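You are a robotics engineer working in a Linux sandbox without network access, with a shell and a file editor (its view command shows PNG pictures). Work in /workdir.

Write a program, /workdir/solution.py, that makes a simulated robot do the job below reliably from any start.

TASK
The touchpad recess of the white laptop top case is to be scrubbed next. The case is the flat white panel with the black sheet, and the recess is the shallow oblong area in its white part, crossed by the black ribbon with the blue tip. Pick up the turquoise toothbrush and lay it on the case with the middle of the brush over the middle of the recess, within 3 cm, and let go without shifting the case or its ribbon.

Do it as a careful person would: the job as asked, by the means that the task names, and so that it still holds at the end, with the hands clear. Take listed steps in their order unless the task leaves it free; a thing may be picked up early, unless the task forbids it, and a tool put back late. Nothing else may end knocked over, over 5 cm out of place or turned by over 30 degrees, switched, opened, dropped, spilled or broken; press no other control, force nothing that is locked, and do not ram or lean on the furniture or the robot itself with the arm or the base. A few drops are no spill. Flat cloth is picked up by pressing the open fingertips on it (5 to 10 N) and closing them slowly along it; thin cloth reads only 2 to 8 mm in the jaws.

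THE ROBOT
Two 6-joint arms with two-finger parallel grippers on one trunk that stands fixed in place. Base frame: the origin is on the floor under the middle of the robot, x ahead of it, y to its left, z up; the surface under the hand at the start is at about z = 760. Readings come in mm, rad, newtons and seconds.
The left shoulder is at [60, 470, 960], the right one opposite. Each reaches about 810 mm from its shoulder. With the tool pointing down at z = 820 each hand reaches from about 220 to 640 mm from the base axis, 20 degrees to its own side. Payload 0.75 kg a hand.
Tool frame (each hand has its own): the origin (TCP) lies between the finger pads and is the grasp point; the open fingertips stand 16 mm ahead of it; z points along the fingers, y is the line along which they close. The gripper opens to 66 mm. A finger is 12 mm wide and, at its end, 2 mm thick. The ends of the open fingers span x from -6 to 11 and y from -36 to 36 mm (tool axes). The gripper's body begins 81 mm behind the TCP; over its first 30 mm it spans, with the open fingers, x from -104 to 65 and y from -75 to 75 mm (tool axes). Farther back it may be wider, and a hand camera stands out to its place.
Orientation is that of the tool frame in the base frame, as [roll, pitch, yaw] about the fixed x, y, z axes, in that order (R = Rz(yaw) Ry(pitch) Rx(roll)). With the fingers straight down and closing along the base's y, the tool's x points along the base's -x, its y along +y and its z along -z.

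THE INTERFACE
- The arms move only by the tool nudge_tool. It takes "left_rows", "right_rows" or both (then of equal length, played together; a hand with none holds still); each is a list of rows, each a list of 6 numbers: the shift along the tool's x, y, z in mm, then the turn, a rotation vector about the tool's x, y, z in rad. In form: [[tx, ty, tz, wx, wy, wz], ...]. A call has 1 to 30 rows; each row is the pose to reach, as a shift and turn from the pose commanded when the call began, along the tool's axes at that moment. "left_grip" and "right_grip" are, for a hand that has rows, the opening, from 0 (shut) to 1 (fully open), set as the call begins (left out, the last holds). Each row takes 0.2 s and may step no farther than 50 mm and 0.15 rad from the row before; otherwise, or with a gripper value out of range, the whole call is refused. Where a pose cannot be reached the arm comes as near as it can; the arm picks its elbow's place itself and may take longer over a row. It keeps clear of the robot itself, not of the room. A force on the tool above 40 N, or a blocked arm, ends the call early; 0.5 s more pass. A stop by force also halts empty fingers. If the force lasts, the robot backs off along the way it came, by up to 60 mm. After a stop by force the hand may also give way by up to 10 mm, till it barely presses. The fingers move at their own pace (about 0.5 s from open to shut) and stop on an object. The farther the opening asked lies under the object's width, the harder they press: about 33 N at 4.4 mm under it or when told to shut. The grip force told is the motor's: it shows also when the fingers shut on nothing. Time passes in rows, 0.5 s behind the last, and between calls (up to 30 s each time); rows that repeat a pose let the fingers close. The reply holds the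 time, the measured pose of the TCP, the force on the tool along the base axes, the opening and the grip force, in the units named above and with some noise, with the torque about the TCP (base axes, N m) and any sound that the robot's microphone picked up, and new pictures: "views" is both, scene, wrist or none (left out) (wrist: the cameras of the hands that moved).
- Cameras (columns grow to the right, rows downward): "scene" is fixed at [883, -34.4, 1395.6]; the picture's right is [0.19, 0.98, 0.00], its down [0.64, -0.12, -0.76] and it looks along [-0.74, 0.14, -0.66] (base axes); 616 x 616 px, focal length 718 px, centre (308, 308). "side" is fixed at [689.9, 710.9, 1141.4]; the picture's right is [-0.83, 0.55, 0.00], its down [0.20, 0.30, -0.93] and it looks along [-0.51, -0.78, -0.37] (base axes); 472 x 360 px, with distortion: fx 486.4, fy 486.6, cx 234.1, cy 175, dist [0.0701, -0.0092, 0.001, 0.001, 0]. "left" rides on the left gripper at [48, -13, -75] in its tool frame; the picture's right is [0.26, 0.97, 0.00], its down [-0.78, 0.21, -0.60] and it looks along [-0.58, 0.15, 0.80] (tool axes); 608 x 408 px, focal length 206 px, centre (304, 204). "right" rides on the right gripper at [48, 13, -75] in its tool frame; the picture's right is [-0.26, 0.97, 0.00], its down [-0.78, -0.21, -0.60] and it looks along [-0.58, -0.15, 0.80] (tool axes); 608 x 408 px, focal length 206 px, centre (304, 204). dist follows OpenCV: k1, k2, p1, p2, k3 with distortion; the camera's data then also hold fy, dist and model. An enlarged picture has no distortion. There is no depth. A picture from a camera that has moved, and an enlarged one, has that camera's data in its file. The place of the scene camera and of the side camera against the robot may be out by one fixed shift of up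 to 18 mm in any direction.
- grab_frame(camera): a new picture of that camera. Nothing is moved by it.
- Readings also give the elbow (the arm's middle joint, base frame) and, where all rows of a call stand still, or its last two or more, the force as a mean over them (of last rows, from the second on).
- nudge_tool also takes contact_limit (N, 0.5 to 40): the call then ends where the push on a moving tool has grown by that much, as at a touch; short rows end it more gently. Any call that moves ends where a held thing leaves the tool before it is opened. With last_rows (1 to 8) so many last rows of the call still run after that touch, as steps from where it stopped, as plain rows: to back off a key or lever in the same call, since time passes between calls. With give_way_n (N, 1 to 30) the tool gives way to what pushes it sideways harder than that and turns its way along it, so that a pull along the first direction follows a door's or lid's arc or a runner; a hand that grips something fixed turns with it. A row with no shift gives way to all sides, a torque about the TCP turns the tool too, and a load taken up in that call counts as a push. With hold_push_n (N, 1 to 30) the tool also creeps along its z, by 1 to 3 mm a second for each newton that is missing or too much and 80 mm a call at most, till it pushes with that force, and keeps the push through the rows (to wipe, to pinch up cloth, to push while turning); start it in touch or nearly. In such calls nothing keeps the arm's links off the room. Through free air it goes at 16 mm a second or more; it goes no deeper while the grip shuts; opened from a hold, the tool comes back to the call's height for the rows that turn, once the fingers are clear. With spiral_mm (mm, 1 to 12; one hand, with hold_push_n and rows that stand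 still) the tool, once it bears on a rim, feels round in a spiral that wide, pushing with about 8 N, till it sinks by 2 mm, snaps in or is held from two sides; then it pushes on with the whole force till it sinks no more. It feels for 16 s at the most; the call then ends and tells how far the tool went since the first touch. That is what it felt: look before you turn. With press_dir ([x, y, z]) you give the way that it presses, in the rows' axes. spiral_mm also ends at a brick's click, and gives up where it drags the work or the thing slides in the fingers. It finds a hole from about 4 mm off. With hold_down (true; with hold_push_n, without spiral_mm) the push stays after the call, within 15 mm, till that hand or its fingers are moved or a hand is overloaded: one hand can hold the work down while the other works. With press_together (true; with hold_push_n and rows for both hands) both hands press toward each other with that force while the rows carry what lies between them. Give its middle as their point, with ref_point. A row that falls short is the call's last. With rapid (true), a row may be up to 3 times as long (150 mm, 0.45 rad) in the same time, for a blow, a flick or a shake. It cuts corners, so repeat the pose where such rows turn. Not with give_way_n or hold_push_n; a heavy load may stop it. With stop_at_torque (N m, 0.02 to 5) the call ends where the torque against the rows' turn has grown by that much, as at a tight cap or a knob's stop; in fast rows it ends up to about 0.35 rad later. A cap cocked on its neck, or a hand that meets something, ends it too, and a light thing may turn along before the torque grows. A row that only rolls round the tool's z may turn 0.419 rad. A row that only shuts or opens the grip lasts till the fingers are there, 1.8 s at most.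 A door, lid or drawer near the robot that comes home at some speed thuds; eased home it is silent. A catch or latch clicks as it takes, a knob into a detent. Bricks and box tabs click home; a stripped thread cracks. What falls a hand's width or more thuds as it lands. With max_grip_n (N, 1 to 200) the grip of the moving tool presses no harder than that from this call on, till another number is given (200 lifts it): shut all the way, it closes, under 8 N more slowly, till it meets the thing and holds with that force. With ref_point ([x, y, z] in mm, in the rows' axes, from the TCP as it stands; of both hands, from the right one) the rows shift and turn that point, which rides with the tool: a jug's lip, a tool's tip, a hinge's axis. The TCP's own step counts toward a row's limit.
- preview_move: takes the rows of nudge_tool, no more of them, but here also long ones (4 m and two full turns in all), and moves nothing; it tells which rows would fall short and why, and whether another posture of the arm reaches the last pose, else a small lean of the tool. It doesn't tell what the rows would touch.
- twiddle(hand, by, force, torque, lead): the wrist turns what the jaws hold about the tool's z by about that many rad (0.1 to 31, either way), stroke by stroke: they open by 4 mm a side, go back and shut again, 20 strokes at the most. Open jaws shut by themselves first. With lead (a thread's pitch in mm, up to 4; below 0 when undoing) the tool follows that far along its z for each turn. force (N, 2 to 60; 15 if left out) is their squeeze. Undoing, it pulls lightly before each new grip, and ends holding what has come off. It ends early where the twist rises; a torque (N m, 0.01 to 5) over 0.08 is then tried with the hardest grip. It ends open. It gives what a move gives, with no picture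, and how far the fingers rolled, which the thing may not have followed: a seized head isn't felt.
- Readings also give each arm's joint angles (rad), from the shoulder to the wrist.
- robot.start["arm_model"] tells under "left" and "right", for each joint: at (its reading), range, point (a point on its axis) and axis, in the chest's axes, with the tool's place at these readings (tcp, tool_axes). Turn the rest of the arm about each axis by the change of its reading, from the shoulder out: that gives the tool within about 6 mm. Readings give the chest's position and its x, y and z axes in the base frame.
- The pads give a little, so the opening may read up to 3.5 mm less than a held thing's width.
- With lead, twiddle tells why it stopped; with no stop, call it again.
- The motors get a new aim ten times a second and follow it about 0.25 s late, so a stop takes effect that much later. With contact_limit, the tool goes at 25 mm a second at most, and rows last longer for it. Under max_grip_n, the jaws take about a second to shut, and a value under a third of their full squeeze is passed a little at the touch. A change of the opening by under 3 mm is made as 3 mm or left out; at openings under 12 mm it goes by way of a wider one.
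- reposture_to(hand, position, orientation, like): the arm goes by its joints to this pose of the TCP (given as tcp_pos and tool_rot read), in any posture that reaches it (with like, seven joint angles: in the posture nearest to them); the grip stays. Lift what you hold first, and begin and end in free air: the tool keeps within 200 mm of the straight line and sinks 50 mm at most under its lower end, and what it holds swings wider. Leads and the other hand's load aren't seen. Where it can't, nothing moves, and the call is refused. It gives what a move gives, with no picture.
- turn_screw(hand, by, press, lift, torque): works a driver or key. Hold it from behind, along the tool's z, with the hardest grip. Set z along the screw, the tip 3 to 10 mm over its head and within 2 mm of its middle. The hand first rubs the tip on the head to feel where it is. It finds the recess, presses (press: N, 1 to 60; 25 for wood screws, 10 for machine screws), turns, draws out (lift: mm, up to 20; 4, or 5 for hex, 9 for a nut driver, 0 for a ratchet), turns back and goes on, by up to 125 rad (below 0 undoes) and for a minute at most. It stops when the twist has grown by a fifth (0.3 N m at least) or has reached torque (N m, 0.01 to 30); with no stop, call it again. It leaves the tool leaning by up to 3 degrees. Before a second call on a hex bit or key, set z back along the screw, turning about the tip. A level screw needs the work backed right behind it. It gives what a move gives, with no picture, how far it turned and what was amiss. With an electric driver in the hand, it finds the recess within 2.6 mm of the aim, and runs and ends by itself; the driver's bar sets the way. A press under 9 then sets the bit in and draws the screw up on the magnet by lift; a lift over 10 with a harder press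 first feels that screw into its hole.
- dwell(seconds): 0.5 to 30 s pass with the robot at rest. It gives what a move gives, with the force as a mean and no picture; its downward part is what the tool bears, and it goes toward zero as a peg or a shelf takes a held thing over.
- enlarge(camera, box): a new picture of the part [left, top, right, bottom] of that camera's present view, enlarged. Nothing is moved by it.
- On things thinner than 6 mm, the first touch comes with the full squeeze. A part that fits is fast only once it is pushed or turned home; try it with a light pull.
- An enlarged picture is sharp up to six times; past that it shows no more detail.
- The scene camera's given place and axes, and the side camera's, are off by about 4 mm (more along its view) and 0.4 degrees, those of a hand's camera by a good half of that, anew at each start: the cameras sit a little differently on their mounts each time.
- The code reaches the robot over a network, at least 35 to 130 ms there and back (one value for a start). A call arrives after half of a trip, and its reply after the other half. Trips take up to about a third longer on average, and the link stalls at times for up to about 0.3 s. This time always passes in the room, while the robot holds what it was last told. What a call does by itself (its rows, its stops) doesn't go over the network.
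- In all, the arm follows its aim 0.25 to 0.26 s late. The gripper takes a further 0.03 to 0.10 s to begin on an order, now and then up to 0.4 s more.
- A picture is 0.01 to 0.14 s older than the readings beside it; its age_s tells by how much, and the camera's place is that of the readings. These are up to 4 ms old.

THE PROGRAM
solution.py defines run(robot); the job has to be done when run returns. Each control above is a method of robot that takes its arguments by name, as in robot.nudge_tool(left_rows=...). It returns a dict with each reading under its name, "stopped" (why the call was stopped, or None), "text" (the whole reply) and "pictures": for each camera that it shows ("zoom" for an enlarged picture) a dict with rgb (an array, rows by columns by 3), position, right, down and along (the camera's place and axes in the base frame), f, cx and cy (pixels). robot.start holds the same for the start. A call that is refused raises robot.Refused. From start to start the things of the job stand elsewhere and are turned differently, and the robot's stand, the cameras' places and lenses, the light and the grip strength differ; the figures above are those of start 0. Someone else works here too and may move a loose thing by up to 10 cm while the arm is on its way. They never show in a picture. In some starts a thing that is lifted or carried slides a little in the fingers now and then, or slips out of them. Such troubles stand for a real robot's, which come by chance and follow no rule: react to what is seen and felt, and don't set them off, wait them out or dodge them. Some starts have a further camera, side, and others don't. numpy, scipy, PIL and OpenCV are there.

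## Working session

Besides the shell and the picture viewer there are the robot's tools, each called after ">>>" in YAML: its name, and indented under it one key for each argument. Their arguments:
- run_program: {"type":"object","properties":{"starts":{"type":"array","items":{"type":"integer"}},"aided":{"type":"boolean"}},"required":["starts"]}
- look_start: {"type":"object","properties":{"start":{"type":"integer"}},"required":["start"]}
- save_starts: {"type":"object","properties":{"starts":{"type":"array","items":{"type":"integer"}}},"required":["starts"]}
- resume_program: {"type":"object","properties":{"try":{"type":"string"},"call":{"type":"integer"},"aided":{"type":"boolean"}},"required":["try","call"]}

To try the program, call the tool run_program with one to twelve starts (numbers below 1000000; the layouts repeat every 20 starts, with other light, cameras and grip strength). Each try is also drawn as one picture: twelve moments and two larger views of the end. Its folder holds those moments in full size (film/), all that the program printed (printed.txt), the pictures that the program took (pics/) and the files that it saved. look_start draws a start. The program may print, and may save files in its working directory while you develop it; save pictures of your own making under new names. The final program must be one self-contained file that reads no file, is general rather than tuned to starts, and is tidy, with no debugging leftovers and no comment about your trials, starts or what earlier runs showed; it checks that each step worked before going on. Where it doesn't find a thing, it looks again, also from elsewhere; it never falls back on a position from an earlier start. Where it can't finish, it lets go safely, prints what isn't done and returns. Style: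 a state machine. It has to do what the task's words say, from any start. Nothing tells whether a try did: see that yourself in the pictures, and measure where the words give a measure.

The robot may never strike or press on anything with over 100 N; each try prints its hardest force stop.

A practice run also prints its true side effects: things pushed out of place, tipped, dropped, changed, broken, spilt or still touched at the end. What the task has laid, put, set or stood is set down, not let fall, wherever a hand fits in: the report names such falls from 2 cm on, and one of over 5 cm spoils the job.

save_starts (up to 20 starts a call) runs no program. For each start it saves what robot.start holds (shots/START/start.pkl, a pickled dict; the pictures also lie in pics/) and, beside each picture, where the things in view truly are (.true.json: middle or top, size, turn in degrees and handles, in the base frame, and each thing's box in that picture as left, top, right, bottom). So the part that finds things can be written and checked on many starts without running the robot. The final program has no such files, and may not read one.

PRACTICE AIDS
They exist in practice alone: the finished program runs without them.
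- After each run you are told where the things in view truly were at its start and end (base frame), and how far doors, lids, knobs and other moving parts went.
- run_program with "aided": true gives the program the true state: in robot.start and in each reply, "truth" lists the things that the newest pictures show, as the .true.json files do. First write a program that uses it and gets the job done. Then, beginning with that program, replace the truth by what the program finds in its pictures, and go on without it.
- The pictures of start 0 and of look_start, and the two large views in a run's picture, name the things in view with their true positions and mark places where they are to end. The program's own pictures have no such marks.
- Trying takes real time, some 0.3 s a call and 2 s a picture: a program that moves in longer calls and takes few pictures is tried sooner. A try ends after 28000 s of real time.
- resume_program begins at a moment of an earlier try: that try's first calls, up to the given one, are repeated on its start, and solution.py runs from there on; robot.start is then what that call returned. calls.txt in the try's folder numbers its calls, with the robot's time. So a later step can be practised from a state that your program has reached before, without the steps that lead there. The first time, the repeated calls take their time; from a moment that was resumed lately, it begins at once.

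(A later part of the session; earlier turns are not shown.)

```bash
cd /workdir && ls && cat build.sh && cat src/vision.py
```

```text
build.sh
calib.py
lst.py
m1.py
mont.py
ov.py
pics
proto.py
runs
shots
show.py
solution.py
src
start0
t_log.py
t_start.py
util.py
#!/bin/bash
cd /workdir
if [ "$1" = final ]; then cat src/vision.py src/motion.py | grep -v 'view.debug' > solution.py; else cat src/vision.py src/motion.py src/dev.py $1 > solution.py; fi
python3 -c "import solution"
"""Lay the turquoise toothbrush over the touchpad recess of the laptop top case.

Lengths are in mm, angles in rad, forces in N, and places in the base frame.
"""
from collections import namedtuple
from enum import Enum, auto

import cv2
import numpy as np
from scipy.ndimage import gaussian_filter1d
from scipy.optimize import least_squares
from scipy.spatial.transform import Rotation

UP = np.array([0.0, 0.0, 1.0])
BENCH_Z = 760.0
BENCH_AREA = (150.0, 850.0, -600.0, 600.0)

# The brush: its width along its length, from the head (-) to the tail (+).
BRUSH_HALF = 82.0
BRUSH_AXIS = 5.0  # height of the handle's axis over what it lies on
BRUSH_ROUNDNESS = 0.65  # the handle's height over its width
BRUSH_WIDTHS = np.array([(-82, 0), (-79, 3), (-55, 6), (-47, 5.5), (-27, 6.5), (-12, 10),
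                         (1, 12), (13, 10.5), (31, 14.5), (48, 16), (65, 14), (77, 10.5),
                         (84, 5), (85, 0)])

# The case in its own axes: x from the recess toward the black sheet, y along its length.
CASE_FLOOR = 7.0
CASE_RIM = 5.0  # over the floor
CASE_OUTLINE = np.array([(-94, -144), (94, -144), (94, 144), (-94, 144.0)])
CASE_SHEET = np.array([(-19, -125), (68, -125), (68, 124.5), (-19, 124.5), (-19, 30), (-8, 30),
                       (-8, 74.5), (22, 74.5), (22, 21), (27.5, 21), (27.5, -65), (15.5, -65),
                       (15.5, -59), (-8, -59), (-8, -15.5), (-19, -15.5)])
CASE_LABEL = np.array([(40, 45.5), (54, 45.5), (54, 65), (40, 65)])
CASE_RIBBON = np.array([(-116, -29), (-13, -29), (-13, -5), (-116, -5.0)])
CASE_RECESS = np.array([-48.0, -22.0])

# A finger's hull in the tool frame, with y counted outward from its pad.
FINGER_HULL = np.array([(x, y, z) for z, half, inner, outer in
                        ((17, 7.5, -0.5, 3), (-40, 13, 3, 46), (-81, 18, 7, 46))
                        for x in (-half, half) for y in (inner, outer)])

Brush = namedtuple("Brush", "middle yaw match seen")  # yaw points to the tail
Case = namedtuple("Case", "middle yaw match tilt", defaults=(0.0, np.eye(3)))
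Place = namedtuple("Place", "middle yaw")


def wrap(angle):
    return (angle + np.pi) % (2 * np.pi) - np.pi


def heading(yaw):
    return np.array([np.cos(yaw), np.sin(yaw), 0.0])


def rotation(*vector):
    return Rotation.from_rotvec(vector).as_matrix()


def level_distance(first, second):
    return np.linalg.norm((first - second)[..., :2], axis=-1)


def on_case(case, points):
    """Base-frame places, on the case's floor, of points given in the case's axes."""
    axes = np.array([heading(case.yaw), heading(case.yaw + np.pi / 2)])
    return case.middle + np.asarray(points, float) @ axes


def case_coordinates(case, points):
    axes = np.array([heading(case.yaw), heading(case.yaw + np.pi / 2)])
    return (np.asarray(points, float) - case.middle) @ axes.T


def bench_grid(area, step, z):
    """Points of a level grid; rows run along x and columns along y."""
    x, y = np.meshgrid(np.arange(area[0], area[1], step), np.arange(area[2], area[3], step),
                       indexing="ij")
    return np.dstack([x, y, np.full_like(x, z)])


class View:
    """One picture with its camera; a hand's picture also knows where its fingers are."""

    def __init__(self, picture, tcp=None, axes=None, opening=None):
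        self.rgb = np.asarray(picture["rgb"], np.float32)
        self.position = np.asarray(picture["position"], float)
        self.axes = np.array([picture["right"], picture["down"], picture["along"]], float)
        self.focal = np.array([picture["f"], picture.get("fy", picture["f"])])
        self.centre = np.array([picture["cx"], picture["cy"]]) - 0.5
        self.dist = np.asarray(picture.get("dist", np.zeros(5)), float)
        self.tcp = tcp
        self.clear = np.ones(self.rgb.shape[:2], np.float32)
        if tcp is not None:
            for side in (-1, 1):
                hull = (FINGER_HULL + (0, opening / 2, 0)) * (1, side, 1)
                outline = self.project(tcp + hull @ axes.T).round().astype(np.int32)
                cv2.fillConvexPoly(self.clear, cv2.convexHull(outline), 0)

    def level(self, tilt):
        """Take a known tilt of the hand out of the camera's place."""
        if self.tcp is not None:
            self.position = self.tcp + (self.position - self.tcp) @ tilt
            self.axes = self.axes @ tilt

    def doubt(self, point):
        """About how far off this view may put a point."""
        return 15.0 if self.tcp is None else 0.08 * np.linalg.norm(point - self.position)

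    def project(self, points):
        local = (points - self.position) @ self.axes.T
        flat = local[..., :2] / np.maximum(local[..., 2:], 1.0)
        r2 = np.minimum((flat ** 2).sum(-1, keepdims=True), 2.0)
        return flat * (1 + self.dist[0] * r2 + self.dist[1] * r2 ** 2) * self.focal + self.centre

    def rays(self, pixels):
        flat = (pixels - self.centre) / self.focal
        r2 = (flat ** 2).sum(-1, keepdims=True)
        flat = flat / (1 + self.dist[0] * r2 + self.dist[1] * r2 ** 2)
        return np.column_stack([flat, np.ones(len(flat))]) @ self.axes

    def sample(self, image, points):
        """What an image of this view holds at a 2-D array of places; 0 outside it."""
        pixels = np.clip(self.project(points), -9, 9999).astype(np.float32)
        return cv2.remap(image, pixels, None, cv2.INTER_LINEAR)

    def turquoise(self):
        red, green, blue = cv2.split(cv2.GaussianBlur(self.rgb, (0, 0), 0.7))
        return ((green - red > 0.13 * (green + red) + 5) & (blue > 0.75 * green)
                & (blue < 1.15 * green)).astype(np.uint8)

    def surfaces(self):
        """How white, how dark and how much like the wooden bench each pixel is, 0 to 1."""
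        rgb = cv2.GaussianBlur(self.rgb, (0, 0), 0.8)
        light = rgb.min(2)
        level = max(np.percentile(light, 97), 120.0)
        paper = np.median(rgb[light >= np.percentile(light, 97)], axis=0)
        red, _, blue = cv2.split(rgb * np.clip(paper.mean() / paper, 0.85, 1.15).astype(np.float32))
        wood = np.clip(((red - blue) / (red + blue + 30) - 0.07) / 0.08, 0, 1)
        pale = np.clip((light / level - 0.35) / 0.25, 0, 1)
        keep = self.clear * (1 - self.turquoise())
        return cv2.merge([(keep * layer).astype(np.float32)
                          for layer in (pale * (1 - wood), (1 - pale) * (1 - wood), wood)])


def find_brush(view, origin, normal=UP):
    """The brush, taken to have its axis in the plane through origin; None if it isn't seen."""
    mask = view.turquoise()
    _, labels, stats, _ = cv2.connectedComponentsWithStats(mask)
    rays = view.rays(np.column_stack([columns, rows]))
    slope = np.maximum(-rays @ normal, 1e-3)
    depth = (view.position - origin) @ normal / slope
    points = view.position + depth[:, None] * rays
    areas = depth ** 2 / view.focal.prod() / slope
    inside = np.all((points[:, :2] > BENCH_AREA[::2]) & (points[:, :2] < BENCH_AREA[1::2]), axis=1)
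    found = []
    for label in 1 + np.argsort(-stats[1:, cv2.CC_STAT_AREA])[:4]:
        blob = inside & (labels[rows, columns] == label)
        if blob.sum() >= 30 and 250 < areas[blob].sum() < 6000:
            found.append(fit_brush(view, normal, points[inside], areas[inside], blob[inside]))
    found = [brush for brush in found if brush.match > 0.88 and brush.seen > 0.45]
    return max(found, key=lambda brush: brush.match * brush.seen, default=None)


def fit_brush(view, normal, points, areas, member):
    """Match the brush's widths to those of the turquoise points that lie in line with a blob."""
    for _ in range(2):
        centre = np.average(points[member], axis=0, weights=areas[member])
        axis = np.linalg.eigh(np.cov(points[member].T, aweights=areas[member]))[1][:, -1]
        along = (points - centre) @ axis
        aside = (points - centre) @ np.cross(normal, axis)
        member = member | ((np.abs(aside) < 9) & (np.abs(along) < 130))
    sight = view.position - centre
    widening = np.hypot(1, BRUSH_ROUNDNESS * (sight @ np.cross(normal, axis)) / (sight @ normal))
    stations = np.arange(-200.0, 201.0)
    widths = np.histogram(along[member], len(stations), (-200.5, 200.5), weights=areas[member])[0]
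    hidden = view.sample(view.clear, (centre + stations[:, None] * axis)[None])[0] < 0.9
    clear = np.convolve(hidden, np.ones(9), "same") == 0
    widths = clear * gaussian_filter1d(widths, 2.0) / widening
    shifts = np.arange(-100.0, 101.0)
    fits = []
    for sign in (1, -1):
        models = np.interp(sign * (stations - shifts[:, None]), *BRUSH_WIDTHS.T)
        shown = models * clear
        scale = np.clip(shown @ widths / ((shown ** 2).sum(1) + 1e-6), 0.65, 1.3)
        match = 1 - ((widths - scale[:, None] * shown) ** 2).sum(1) / (widths @ widths + 1e-6)
        best = np.argmax(match)
        fits.append(Brush(centre + shifts[best] * axis, np.arctan2(sign * axis[1], sign * axis[0]),
                          match[best], shown[best].sum() / models[best].sum()))
    return max(fits, key=lambda brush: brush.match)


def case_template(yaw, step):
    """Evidence that white, dark and wood give for the case, on a grid about its middle."""
    half = int(np.ceil(200 / step))
    template = np.zeros((2 * half + 1, 2 * half + 1, 3), np.float32)
    turned = Case(np.zeros(3), yaw)
    for outline, evidence in ((CASE_OUTLINE + 14 * np.sign(CASE_OUTLINE), (-1, -0.3, 0.6)),
                              (CASE_OUTLINE, (1, -1, -1)), (CASE_SHEET, (-0.7, 1, -1)),
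                              (CASE_LABEL, (1, -1, -1)), (CASE_RIBBON, (-0.5, 1, -0.5))):
        corners = (on_case(turned, outline)[:, 1::-1] / step + half) * 16
        cv2.fillPoly(template, [corners.round().astype(np.int32)], evidence, shift=4)
    return template


def find_case(view, near=None):
    """The case, sought all over the bench or within 13 cm of a former sighting; or None."""
    step = 4.0
    if near is None:
        area, yaws = BENCH_AREA, np.arange(-np.pi, np.pi, np.pi / 36)
    else:
        area = np.repeat(near.middle[:2], 2) + (-132, 133, -132, 133)
        yaws = near.yaw + np.arange(-0.6, 0.61, 0.06)
    grid = bench_grid(np.add(area, (-200, 200, -200, 200)), step, BENCH_Z + CASE_FLOOR)
    surfaces = view.surfaces()
    plan = view.sample(surfaces, grid)
    best = (-np.inf,)
    for yaw in yaws:
        scores = cv2.matchTemplate(plan, case_template(yaw, step), cv2.TM_CCORR)
        _, score, _, (column, row) = cv2.minMaxLoc(scores)
        best = max(best, (score, row, column, yaw))
    _, row, column, yaw = best
    margin = int(np.ceil(200 / step))
    case = refine_case(view, surfaces, Case(grid[row + margin, column + margin], yaw))
    return case if case is not None and case.match > 0.6 else None


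def case_edges(viewpoint):
    """Points on the white edges seen from a viewpoint, with normals to the white and heights."""
    edges = []
    for outline, inward, height in ((CASE_OUTLINE, 1, CASE_RIM), (CASE_SHEET, -1, 0),
                                    (CASE_LABEL, 1, 0)):
        for start, end in zip(outline, np.roll(outline, -1, axis=0)):
            length = np.linalg.norm(end - start)
            along = (end - start) / length
            normal = inward * np.array([-along[1], along[0]])
            outer_wall_shows = height > 0 and (viewpoint - start) @ normal < 0
            for distance in np.arange(3.0, length - 2, 4.0):
                point = start + distance * along
                if not outer_wall_shows and gap_to_box(point, CASE_RIBBON) > 6:
                    edges.append((point, normal, height))
    return (np.array(column) for column in zip(*edges))


def gap_to_box(points, corners):
    beyond = np.maximum(corners.min(0) - points, points - corners.max(0))
    return np.linalg.norm(np.maximum(beyond, 0), axis=-1)


def refine_case(view, surfaces, case):
    """Fit the case's edges, and with them a hand's tilt, which is read a few degrees off."""
    points, normals, heights = case_edges(case_coordinates(case, view.position))
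    on_hand = view.tcp is not None
    pivot = view.tcp if on_hand else view.position
    doubt = np.array([1e3, 1e3, 4.0, 1e3, 0.06, 0.06] if on_hand else [1e3, 1e3, 1, 1e3, 1e-4, 1e-4])
    first = np.r_[case.middle, case.yaw, 0.0, 0.0]

    def frame(pose):
        tilt = rotation(pose[4], pose[5], 0)
        axes = np.array([heading(pose[3]), heading(pose[3] + np.pi / 2), UP]) @ tilt.T
        return pivot + tilt @ (pose[:3] - pivot), axes

    def gaps(pose, rays, used):
        origin, axes = frame(pose)
        eye, rays = axes @ (view.position - origin), rays @ axes.T
        hits = eye + rays * ((heights[used] - eye[2]) / rays[:, 2])[:, None]
        return ((hits[:, :2] - points[used]) * normals[used]).sum(1)

    def misfit(pose, rays, used):
        return np.r_[0.5 * np.arcsinh(gaps(pose, rays, used)), (pose - first) / doubt]

    pose = first
    for span in (14, 9, 5, 4):
        offsets = np.arange(-span - 4, span + 4.1, 0.5)
        across = points[:, None] + offsets[:, None] * normals[:, None]
        origin, axes = frame(pose)
        probes = origin + across @ axes[:2] + heights[:, None, None] * axes[2]
        samples = view.sample(surfaces, probes)
        steps = 7.5 * gaussian_filter1d(samples[..., 0], 3.0, axis=1, order=1)[:, 8:-8]
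        shown = samples.sum(2)[:, np.abs(offsets) <= 4].min(1) > 0.9
        used = shown & (steps.max(1) > 0.4)
        if used.sum() < 25:
            return None
        peaks = 8 + np.argmax(steps * (1 - 0.4 * (offsets[8:-8] / span) ** 2), axis=1)
        rays = probes[used, peaks[used]] - view.position
        pose = least_squares(misfit, pose, args=(rays, used), x_scale="jac").x
    agreed = np.abs(gaps(pose, rays, used)) < 2.0
    view.debug = (pose, probes[used, len(offsets) // 2], agreed, np.abs(normals[used][agreed]).sum(0))
    if np.abs(normals[used][agreed]).sum(0).min() < 6:
        return None
    return Case(pose[:3], wrap(pose[3]), agreed.sum() / shown.sum(), rotation(pose[4], pose[5], 0))
```

```bash
cd /workdir && cat src/motion.py
```

```text
class Hand:
    """One arm. It is steered by its pinch point, between the fingers just behind their ends."""

    PINCH = 11.0
    WRIST = 211.0  # from the pinch point back to the wrist's pitch joint
    LINK = 303.0  # length of the upper arm, and of the forearm
    STRETCH = 572.0  # the tool leans outward so that the wrist stays this near the shoulder
    MAX_LEAN = 0.45
    MAX_TWIST = 2.98
    FULL_OPENING = 66.0

    def __init__(self, robot, side, readings):
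        self.robot, self.side, self.readings = robot, side, readings
        joint = robot.start["arm_model"][side]["point"][1]
        self.shoulder = np.add(readings["chest position"], np.dot(joint, readings["chest axes"]))
        self.tilt = np.eye(3)  # what the read orientation has over the true one
        self.aim_tcp, self.aim_axes = self.tcp, self.read_axes
        self.rising = None  # the way the shoulder last moved
        self.picture = None

    def reading(self, name):
        return self.readings[f"{self.side}_{name}"]

    @property
    def tcp(self):
        return np.array(self.reading("tcp_pos"), float)

    @property
    def read_axes(self):
        return Rotation.from_euler("xyz", self.reading("tool_rot")).as_matrix()

    @property
    def axes(self):
        return self.tilt.T @ self.read_axes

    @property
    def point(self):
        return self.tcp + self.PINCH * self.axes[:, 2]

    @property
    def yaw(self):
        return np.arctan2(self.axes[1, 0], self.axes[0, 0])

    def view(self):
        if self.picture is None:
            self.take(self.robot.grab_frame(camera=self.side))
        view = View(self.picture, self.tcp, self.read_axes, self.reading("opening"))
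        view.level(self.tilt)
        return view

    def take(self, reply):
        self.readings.update({name: reply[name] for name in self.readings if name in reply})
        self.picture = reply.get("pictures", {}).get(self.side)

    def reach(self, point):
        return level_distance(point, self.shoulder)

    def azimuth(self, point):
        return np.arctan2(point[..., 1] - self.shoulder[1], point[..., 0] - self.shoulder[0])

    def twist(self, point, yaw):
        """The wrist's roll that a yaw needs at a point, counted from the middle of its range."""
        return wrap(yaw - self.azimuth(point) - np.pi)

    def elevation(self, point):
        """The upper arm's angle over the horizon."""
        out, up = self.reach(point), point[2] + self.WRIST - self.shoulder[2]
        stretch = min(np.hypot(out, up), self.STRETCH)
        return np.arctan2(up, out) + np.arccos(stretch / (2 * self.LINK))

    def posture(self, point, yaw):
        """Tool axes with x along the yaw and the fingers as nearly straight down as reach allows."""
        outward = heading(self.azimuth(point))
        for lean in np.arange(0.0, self.MAX_LEAN, 0.01):
            wrist = point + self.WRIST * (np.cos(lean) * UP - np.sin(lean) * outward)
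            if np.linalg.norm(wrist - self.shoulder) <= self.STRETCH:
                break
        upright = np.column_stack([heading(yaw), heading(yaw - np.pi / 2), -UP])
        return rotation(*lean * np.cross(outward, UP)) @ upright

    def lag(self, point):
        """How far from its aim the soft arm will come to rest on going to a point."""
        lag = self.tcp - self.aim_tcp
        climb = self.elevation(point) - self.elevation(self.point)
        if abs(climb) > 0.015 and (climb > 0) != self.rising:
            self.rising = bool(climb > 0)
            outward = heading(self.azimuth(point))
            sideways = np.cross(UP, outward)
            out, up = (-6.0, 11 - 0.055 * self.reach(point)) if self.rising else (4.0, 7.0)
            return out * outward + up * UP + (lag @ sideways) * sideways
        return lag

    def move(self, point, yaw=None, pace=16.0, opening=None):
        """Bring the pinch point to a place, by `pace` mm a row; False if it was stopped."""
        yaw = self.yaw if yaw is None else yaw
        twist_now = self.twist(self.point, self.yaw)
        twist = twist_now + wrap(self.twist(point, yaw) - twist_now)
        if abs(twist) > self.MAX_TWIST + 0.25:
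            twist = wrap(twist)
        twist = np.clip(twist, -self.MAX_TWIST, self.MAX_TWIST)
        turn = twist - twist_now + wrap(self.azimuth(point) - self.azimuth(self.point))
        axes = self.posture(point, self.yaw + turn)
        lag = self.lag(point)
        start, end = self.tcp - lag, point - self.PINCH * axes[:, 2] - lag
        rest = Rotation.from_matrix(self.aim_axes.T @ self.tilt @ axes @ rotation(0, 0, turn))
        count = int(np.ceil(max(np.linalg.norm(end - start) / pace,
                                (abs(turn) + rest.magnitude()) / 0.14, 1)))
        shares = np.linspace(0, 1, count + 1)
        path = [(start + share * (end - start), self.aim_axes @ rotation(*share * rest.as_rotvec())
                 @ rotation(0, 0, -share * turn)) for share in shares]
        slack = np.linspace(self.aim_tcp, start, int(np.linalg.norm(start - self.aim_tcp) / 40) + 2)
        return self.follow([(tcp, self.aim_axes) for tcp in slack[1:]] + path[1:] + path[-1:], opening)

    def shift(self, rise=0.0, rows=3, opening=None):
        """Raise or lower the aim and stay there."""
        return self.follow([(self.aim_tcp + rise * UP, self.aim_axes)] * rows, opening)

    def follow(self, path, opening):
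        grip = {} if opening is None else {f"{self.side}_grip": opening / self.FULL_OPENING}
        for first in range(0, len(path), 20):
            part = path[first:first + 20]
            rows = [np.r_[(tcp - self.aim_tcp) @ self.aim_axes,
                          Rotation.from_matrix(self.aim_axes.T @ axes).as_rotvec()].tolist()
                    for tcp, axes in part]
            reply = self.robot.nudge_tool(**{f"{self.side}_rows": rows}, **grip)
            self.take(reply)
            self.aim_tcp, self.aim_axes = part[-1]
            if reply["stopped"]:
                print(f"The {self.side} hand was stopped: {reply['stopped']}")
                self.aim_tcp, self.aim_axes, self.rising = self.tcp, self.read_axes, None
                return False
        return True

    def touch_down(self, lowest, step):
        """Sink in small steps till something bears the tool, then take the push off it again."""
        free_force, overdrive = self.reading("wrist_force")[2], 0.0
        while self.point[2] > lowest:
            height = self.point[2]
            if not self.shift(-step):
                return False
            sunk, force = height - self.point[2], self.reading("wrist_force")[2]
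            overdrive = max(overdrive + step - sunk, 0.0)
            if sunk > 0.7 * step:
                free_force, overdrive = max(min(force, free_force + 1.0), 4.0), 0.0
            elif (force > max(free_force, 4.0) + 2.5 and overdrive > 1.2) or overdrive > 12:
                return self.shift(overdrive + 3.0, rows=1)
        return False

    def ease_up(self, rise):
        """Lift the fingertips a hair, working through the slack of the joints."""
        goal = self.point[2] + rise
        for _ in range(16):
            if self.point[2] >= goal:
                return True
            self.shift(2.0, rows=1)
        return False


class State(Enum):
    SURVEY = auto()
    SEARCH = auto()
    APPROACH = auto()
    ALIGN = auto()
    GRIP = auto()
    CARRY = auto()
    AIM = auto()
    LOWER = auto()
    RELEASE = auto()
    WITHDRAW = auto()
    FINISH = auto()
    GIVE_UP = auto()
    END = auto()


class Job:
    """Moves the brush in legs: to the recess, or first to a spot that both hands reach."""

    HOVER = 90.0  # over the brush, to look
    CARRY_HEIGHT = 36.0
    NARROW = 32.0  # opening round the brush
    REACH = 595.0  # with the fingers straight down
    GRIP_STATIONS = (36.0, 48.0, 26.0, 58.0, 18.0, 66.0)  # from the middle to the tail, best first
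    TOLERANCE = 16.0
    MAX_TRIES = 16
    LOOKOUTS = ((280, 300, 980), (270, 90, 1000), (420, 110, 1000), (380, 400, 1000), (480, 280, 980))

    def __init__(self, robot):
        self.robot = robot
        readings = {name: value for name, value in robot.start.items() if name != "pictures"}
        self.hands = [Hand(robot, side, readings) for side in ("left", "right")]
        self.fixed_cameras = [name for name in ("scene", "side") if name in robot.start["pictures"]]
        self.hand = self.hands[0]
        self.case = self.brush = self.place = self.origin = None
        self.final_leg = self.laid = False
        self.station, self.skew, self.droop, self.grip_height = self.GRIP_STATIONS[0], 0.0, 0.0, 0.0
        self.tries = self.searches = 0
        self.trouble = ""

    def run(self):
        state = State.SURVEY
        while state is not State.END:
            try:
                state = getattr(self, state.name.lower())()
            except self.robot.Refused as refusal:
                self.trouble = f"a call was refused ({refusal})"
                if state is State.GIVE_UP:
                    print(f"The hands could not be cleared: {self.trouble}.")
                state = State.END if state is State.GIVE_UP else State.GIVE_UP

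    # Seeing

    def fixed_views(self):
        return [View(self.robot.grab_frame(camera=name)["pictures"][name])
                for name in self.fixed_cameras]

    def case_in(self, view):
        """The case in a view, which is levelled by it; None if it doesn't show."""
        case = (self.case and find_case(view, self.case)) or find_case(view)
        if case:
            view.level(case.tilt)
        return case

    def sight_all(self):
        """Look with every camera and keep the surest case; gives each view with its case."""
        views = self.fixed_views()
        for hand in self.hands:
            hand.picture = None
            views.append(hand.view())
        sightings = [(view, self.case_in(view)) for view in views]
        cases = [(view.doubt(case.middle) / case.match, case) for view, case in sightings if case]
        self.case = min(cases, key=lambda entry: entry[0])[1] if cases else None
        return sightings

    def sight_case(self):
        """Measure the case from the working hand, and with it that hand's tilt."""
        view = self.hand.view()
        case = find_case(view, self.case)
        if not case or case.match < 0.75:
            return False
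        tilt = self.hand.tilt @ case.tilt
        if Rotation.from_matrix(tilt).magnitude() < 0.16:
            self.hand.tilt = tilt
        self.case = case
        return True

    def lying_brush(self, view, case):
        """The brush at rest in a view, be it on the bench or on the case."""
        brush = find_brush(view, (BENCH_Z + BRUSH_AXIS) * UP)
        if brush and case and gap_to_box(case_coordinates(case, brush.middle), CASE_OUTLINE) == 0:
            brush = find_brush(view, case.middle + BRUSH_AXIS * UP)
        return brush

    def sight_brush(self):
        brush = self.lying_brush(self.hand.view(), self.case)
        if brush and brush.seen > 0.65:
            self.brush = brush
            return True
        return False

    def holding(self):
        return 6.0 < self.hand.reading("opening") < 20.0

    def sight_held_brush(self):
        """Measure how the brush sits in the jaws; False if it isn't there."""
        hand, view = self.hand, self.hand.view()
        fits = []
        for droop in np.arange(-0.2, 0.8, 0.05):
            brush = find_brush(view, hand.point, np.cos(droop) * UP - np.sin(droop) * heading(hand.yaw))
            if brush:
                fits.append((brush.match, droop, brush))
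        if not fits or not self.holding():
            return False
        _, self.droop, brush = max(fits, key=lambda fit: fit[0])
        self.station = (hand.point - brush.middle) @ heading(brush.yaw) / np.cos(self.droop)
        self.skew = wrap(brush.yaw - hand.yaw)
        return abs(self.skew) < 0.5

    # Planning

    def surface_under(self, point):
        over_case = gap_to_box(case_coordinates(self.case, point), CASE_OUTLINE) == 0
        return BENCH_Z + CASE_FLOOR * over_case

    def pinch_at(self, place):
        """Where the pinch point is when it holds the brush lying at a place."""
        point = place.middle + self.station * heading(place.yaw)
        return np.r_[point[:2], self.surface_under(point) + BRUSH_AXIS]

    def choose_station(self):
        """Where to take the brush, so that the fingers keep off the ribbon and the case's rim."""
        def room(station):
            sweep = np.linspace(-self.NARROW / 2, self.NARROW / 2, 9)[:, None]
            tips = case_coordinates(self.case, self.brush.middle + station * heading(self.brush.yaw)
                                    + sweep * heading(self.brush.yaw + np.pi / 2))
            rim = np.abs((np.abs(tips) - CASE_OUTLINE.max(0)).max(1))
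            return min(gap_to_box(tips, CASE_RIBBON).min(), rim.min() + 4, 12.0)
        self.station = max(self.GRIP_STATIONS, key=room)

    def goal(self, hand, yaw):
        """The brush along the recess, turned little from a yaw, with the fingers beside the ribbon."""
        places = []
        for side in (1, -1):
            shifts = [shift for shift in range(9) if gap_to_box(
                CASE_RECESS + (0, side * (self.station + shift)), CASE_RIBBON) >= 16]
            middle = on_case(self.case, CASE_RECESS + (0, side * min(shifts, default=8)))
            places.append(Place(middle, wrap(self.case.yaw + side * np.pi / 2)))

        def effort(place):
            point = self.pinch_at(place)
            return abs(wrap(place.yaw - yaw)) + max(hand.reach(point) - self.REACH - 10, 0) / 5
        return min(places, key=effort)

    def relay_spot(self, sightings, yaw):
        """A place on bare bench that both hands reach; None if no view shows one."""
        step = 4.0
        grid = bench_grid(BENCH_AREA, step, self.case.middle[2])
        local = case_coordinates(self.case, grid)
        bare = np.zeros(grid.shape[:2], bool)
        for view, case in sightings:
            if case:
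                wood = view.sample(view.surfaces(), on_case(case, local) - CASE_FLOOR * UP)[..., 2]
                bare |= cv2.blur(wood, (3, 3)) > 0.5
        for station in np.linspace(-BRUSH_HALF, BRUSH_HALF, 17):
            bare |= level_distance(grid, self.brush.middle + station * heading(self.brush.yaw)) < 22
        bare &= (gap_to_box(local, CASE_OUTLINE) > 0) & (gap_to_box(local, CASE_RIBBON) > 0)
        bare = cv2.medianBlur(bare.astype(np.uint8), 3)
        room = step * cv2.distanceTransform(np.pad(bare, 1), cv2.DIST_L2, 5)[1:-1, 1:-1]
        reach = np.maximum(*(hand.reach(grid) for hand in self.hands))
        usable = (reach < self.REACH - 20) & (level_distance(grid, np.zeros(3)) > 270)
        best, best_score = None, -np.inf
        for turn in np.arange(-np.pi, np.pi, np.pi / 12):
            clearance = room
            for back in np.linspace(self.station - BRUSH_HALF, self.station + BRUSH_HALF, 9):
                across, down = -back * heading(yaw + turn)[1::-1] / step
                moved = cv2.warpAffine(room, np.array([[1, 0, -across], [0, 1, -down]]), room.shape[::-1])
                clearance = np.minimum(clearance, moved + 10 * (abs(back) > 30))
            twist = np.maximum(*(np.abs(hand.twist(grid, yaw + turn)) for hand in self.hands))
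            score = np.minimum(clearance, 70) - 0.5 * np.maximum(reach - 520, 0) - 25 * abs(turn)
            score[~usable | (clearance < 28) | (twist > Hand.MAX_TWIST - 0.15)] = -np.inf
            if score.max() > best_score:
                point = grid[np.unravel_index(np.argmax(score), score.shape)]
                best = Place(point - self.station * heading(yaw + turn), wrap(yaw + turn))
                best_score = score.max()
        return best

    def plan_leg(self, sightings):
        """Choose the hand and where it takes the brush; False if there is no way."""
        self.choose_station()
        pick = self.pinch_at(self.brush)
        goals = {hand: self.goal(hand, self.brush.yaw) for hand in self.hands}
        far = {hand: hand.reach(self.pinch_at(goals[hand])) for hand in self.hands}
        self.hand = min(self.hands, key=lambda hand: max(hand.reach(pick), far[hand]))
        picker, layer = min(self.hands, key=lambda hand: hand.reach(pick)), min(far, key=far.get)
        self.final_leg = picker is layer or max(self.hand.reach(pick), far[self.hand]) < self.REACH
        if self.final_leg:
            self.place = goals[self.hand]
        else:
            self.hand, self.place = picker, self.relay_spot(sightings, goals[layer].yaw)
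        return self.place is not None

    def send(self, hand, lookout):
        """Take an empty hand to a high place on its own side."""
        point = np.multiply(lookout, (1.0, np.sign(hand.shoulder[1]), 1.0))
        if np.linalg.norm(hand.point - point) > 40:
            hand.move(point, hand.azimuth(point) + np.pi - 0.8 * np.sign(hand.shoulder[1]),
                      pace=40.0, opening=Hand.FULL_OPENING)

    def other_hand(self):
        return self.hands[self.hand is self.hands[0]]

    def retry(self, trouble, state=State.WITHDRAW):
        print(f"Trying again: {trouble}.")
        self.trouble = trouble
        self.tries += 1
        return state

    # States

    def survey(self):
        """Find the case and the brush; see whether the job is done, else plan the next leg."""
        sightings = self.sight_all()
        found = [(view, case, self.lying_brush(view, case or self.case)) for view, case in sightings]
        found = sorted((entry for entry in found if entry[2] and entry[2].seen > 0.65),
                       key=lambda entry: entry[0].doubt(entry[2].middle) / entry[2].seen)
        if not self.case or not found:
            self.trouble = f"the {'toothbrush' if self.case else 'case'} was not found"
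            return State.SEARCH
        self.brush = found[0][2]
        if self.laid:
            offsets = [level_distance(brush.middle, on_case(case, CASE_RECESS))
                       for _, case, brush in found if case]
            if not offsets:
                self.trouble = "no view shows the toothbrush together with the case"
                return State.SEARCH
            print(f"The brush's middle lies {offsets[0]:.0f} mm from the middle of the recess.")
            if offsets[0] < self.TOLERANCE:
                return State.FINISH
            self.retry("the toothbrush lies off the middle of the recess")
        if self.tries >= self.MAX_TRIES:
            return State.GIVE_UP
        if not self.plan_leg(sightings):
            self.trouble = "no bare spot was found that both hands reach"
            return State.SEARCH
        return State.APPROACH

    def search(self):
        """Look from elsewhere: one hand goes to its next lookout while the other stands aside."""
        if self.searches >= 2 * len(self.LOOKOUTS):
            return State.GIVE_UP
        self.hand = self.hands[self.searches % 2]
        self.send(self.other_hand(), self.LOOKOUTS[0])
        self.send(self.hand, self.LOOKOUTS[(self.searches // 2 + (self.searches > 0)) % len(self.LOOKOUTS)])
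        self.searches += 1
        return State.SURVEY

    def approach(self):
        """Clear the other hand away and hover over the brush with the jaws along it."""
        self.send(self.other_hand(), self.LOOKOUTS[0])
        if not self.hand.move(self.pinch_at(self.brush) + self.HOVER * UP, self.brush.yaw, pace=35.0,
                              opening=Hand.FULL_OPENING):
            return self.retry("the hand was stopped on its way to the toothbrush")
        self.sight_case()
        return State.ALIGN

    def align(self):
        """Come down round the handle in stages, each on a new picture."""
        hand = self.hand
        for height, opening in ((45.0, None), (22.0, None), (8.0, self.NARROW)):
            if not self.sight_brush():
                return self.retry("the toothbrush is no longer under the hand")
            self.choose_station()
            point = self.pinch_at(self.brush)
            leeway = 5 + 0.4 * (hand.point[2] - point[2])
            if level_distance(point, hand.point) > leeway or abs(wrap(self.brush.yaw - hand.yaw)) > 0.3:
                return self.retry("the toothbrush is not where it was")
            if not hand.move(point + height * UP, self.brush.yaw, opening=opening):
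                return self.retry("the hand met something on its way down")
        return State.GRIP

    def brush_between_fingers(self):
        if not self.sight_brush():
            return False
        along, aside, _ = (self.pinch_at(self.brush) - self.hand.point) @ self.hand.axes
        return abs(along) < 12 and abs(aside) < 9 and abs(wrap(self.brush.yaw - self.hand.yaw)) < 0.3

    def grip(self):
        """Feel for the surface, lift the fingertips just clear of it, shut them and lift."""
        hand = self.hand
        if not self.brush_between_fingers():
            return self.retry("the toothbrush is not between the fingers")
        point = self.pinch_at(self.brush)
        if not hand.touch_down(point[2] - 15, step=2.0) or not hand.ease_up(1.0):
            return self.retry("the fingers did not find the surface")
        if not self.brush_between_fingers():
            return self.retry("the toothbrush is not between the fingers")
        self.laid = False
        hand.shift(rows=5, opening=0.0)
        if not self.holding():
            return self.retry("the fingers shut without the toothbrush", State.RELEASE)
        self.origin = Place(self.brush.middle, self.brush.yaw)
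        self.grip_height = hand.point[2] - point[2]
        hand.move(np.r_[hand.point[:2], self.carry_level()], pace=10.0)
        return State.CARRY

    def carry_level(self):
        """Low, but with the lower end of the brush well clear of the case and its ribbon."""
        dip = abs(np.sin(self.droop)) * (BRUSH_HALF + self.station * np.sign(self.droop))
        return BENCH_Z + BRUSH_AXIS + max(self.CARRY_HEIGHT, 24 + dip)

    def carry(self):
        """Go to the place in short stretches, checking the hold and the height after each."""
        hand = self.hand
        for _ in range(20):
            if not self.sight_held_brush():
                return self.lost()
            point = np.r_[self.pinch_at(self.place)[:2], self.carry_level()]
            distance = level_distance(point, hand.point)
            if distance < 10:
                return State.AIM
            if hand.point[2] < point[2] - 8:
                hand.move(np.r_[hand.point[:2], point[2]], pace=10.0)
            share = 1 / np.ceil(distance / 100)
            point[:2] = hand.point[:2] + share * (point - hand.point)[:2]
            hand.move(point, hand.yaw + share * wrap(self.place.yaw - self.skew - hand.yaw))
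        self.trouble = "the hand cannot get to the place"
        return State.GIVE_UP

    def lost(self):
        """The brush doesn't show in the jaws: it is gone, or hangs so that it must be taken anew."""
        self.final_leg = False
        if self.holding():
            self.place = None
            return self.retry("the toothbrush has shifted in the fingers", State.LOWER)
        return self.retry("the toothbrush slipped out of the fingers")

    def aim(self):
        """Measure the case from over the place, and put the place right by it."""
        hand, former = self.hand, self.case
        if not self.sight_case():
            hand.move(hand.point + 35 * heading(hand.yaw) + 8 * UP)
            if not self.sight_case():
                self.sight_all()
        if self.case is None or self.tries >= self.MAX_TRIES:
            self.case, self.place, self.final_leg = former, self.origin, False
        elif self.final_leg:
            self.place = self.goal(hand, hand.yaw)
        elif self.place is not self.origin and self.case_gap(self.place) < 20:
            sightings = self.sight_all()
            self.place = (self.case and self.relay_spot(sightings, self.place.yaw)) or self.origin
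            self.case = self.case or former
        if level_distance(self.pinch_at(self.place), hand.point) > 30:
            return self.retry("the place is not where it was", State.CARRY)
        return State.LOWER

    def case_gap(self, place):
        stations = np.linspace(-BRUSH_HALF, BRUSH_HALF, 9)[:, None]
        local = case_coordinates(self.case, place.middle + stations * heading(place.yaw))
        return min(gap_to_box(local, CASE_OUTLINE).min(), gap_to_box(local, CASE_RIBBON).min())

    def lower(self):
        """Come down over the place, then sink till the brush rests."""
        hand = self.hand
        point = np.r_[hand.point[:2], self.surface_under(hand.point) + BRUSH_AXIS]
        for height in (20.0, 7.0):
            yaw = None
            if self.place:
                if not self.sight_held_brush():
                    return self.lost()
                if self.final_leg and self.sight_case():
                    self.place = self.goal(hand, hand.yaw)
                point, yaw = self.pinch_at(self.place), self.place.yaw - self.skew
                if level_distance(point, hand.point) > 15 + height:
                    return self.retry("the place is not where it was", State.CARRY)
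            hand.move(point + (self.grip_height + height) * UP, yaw, pace=8.0)
        rests = hand.touch_down(point[2] + self.grip_height - 12, step=1.5)
        if not self.holding():
            return self.lost()
        if not rests and self.place not in (None, self.origin):
            self.place, self.final_leg = self.origin, False
            return self.retry("nothing bore the toothbrush at the place", State.CARRY)
        self.laid = self.final_leg
        return State.RELEASE

    def release(self):
        """Open the fingers just a little, so that they touch nothing round the brush."""
        self.hand.shift(rows=4, opening=self.NARROW - 4)
        return State.WITHDRAW

    def withdraw(self):
        """Rise straight up, and open fully once the fingers are clear."""
        hand = self.hand
        top = np.r_[hand.point[:2], BENCH_Z + BRUSH_AXIS + self.HOVER]
        if hand.point[2] < top[2] - 60:
            hand.move(top - 55 * UP, pace=10.0)
        hand.move(top, pace=25.0, opening=Hand.FULL_OPENING)
        self.droop = 0.0
        return State.SURVEY

    def finish(self):
        for hand in (self.other_hand(), self.hand):
            self.send(hand, self.LOOKOUTS[0])
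        print("Done: the toothbrush lies over the touchpad recess, and the hands are clear.")
        return State.END

    def give_up(self):
        """Set down what is held, let go and clear the hands."""
        print(f"Not done: the toothbrush is not known to lie over the recess; {self.trouble}.")
        if self.holding():
            self.place, self.final_leg = None, False
            self.lower()
            self.release()
            self.withdraw()
        for hand in (self.other_hand(), self.hand):
            self.send(hand, self.LOOKOUTS[0])
        return State.END


def run(robot):
    Job(robot).run()
```

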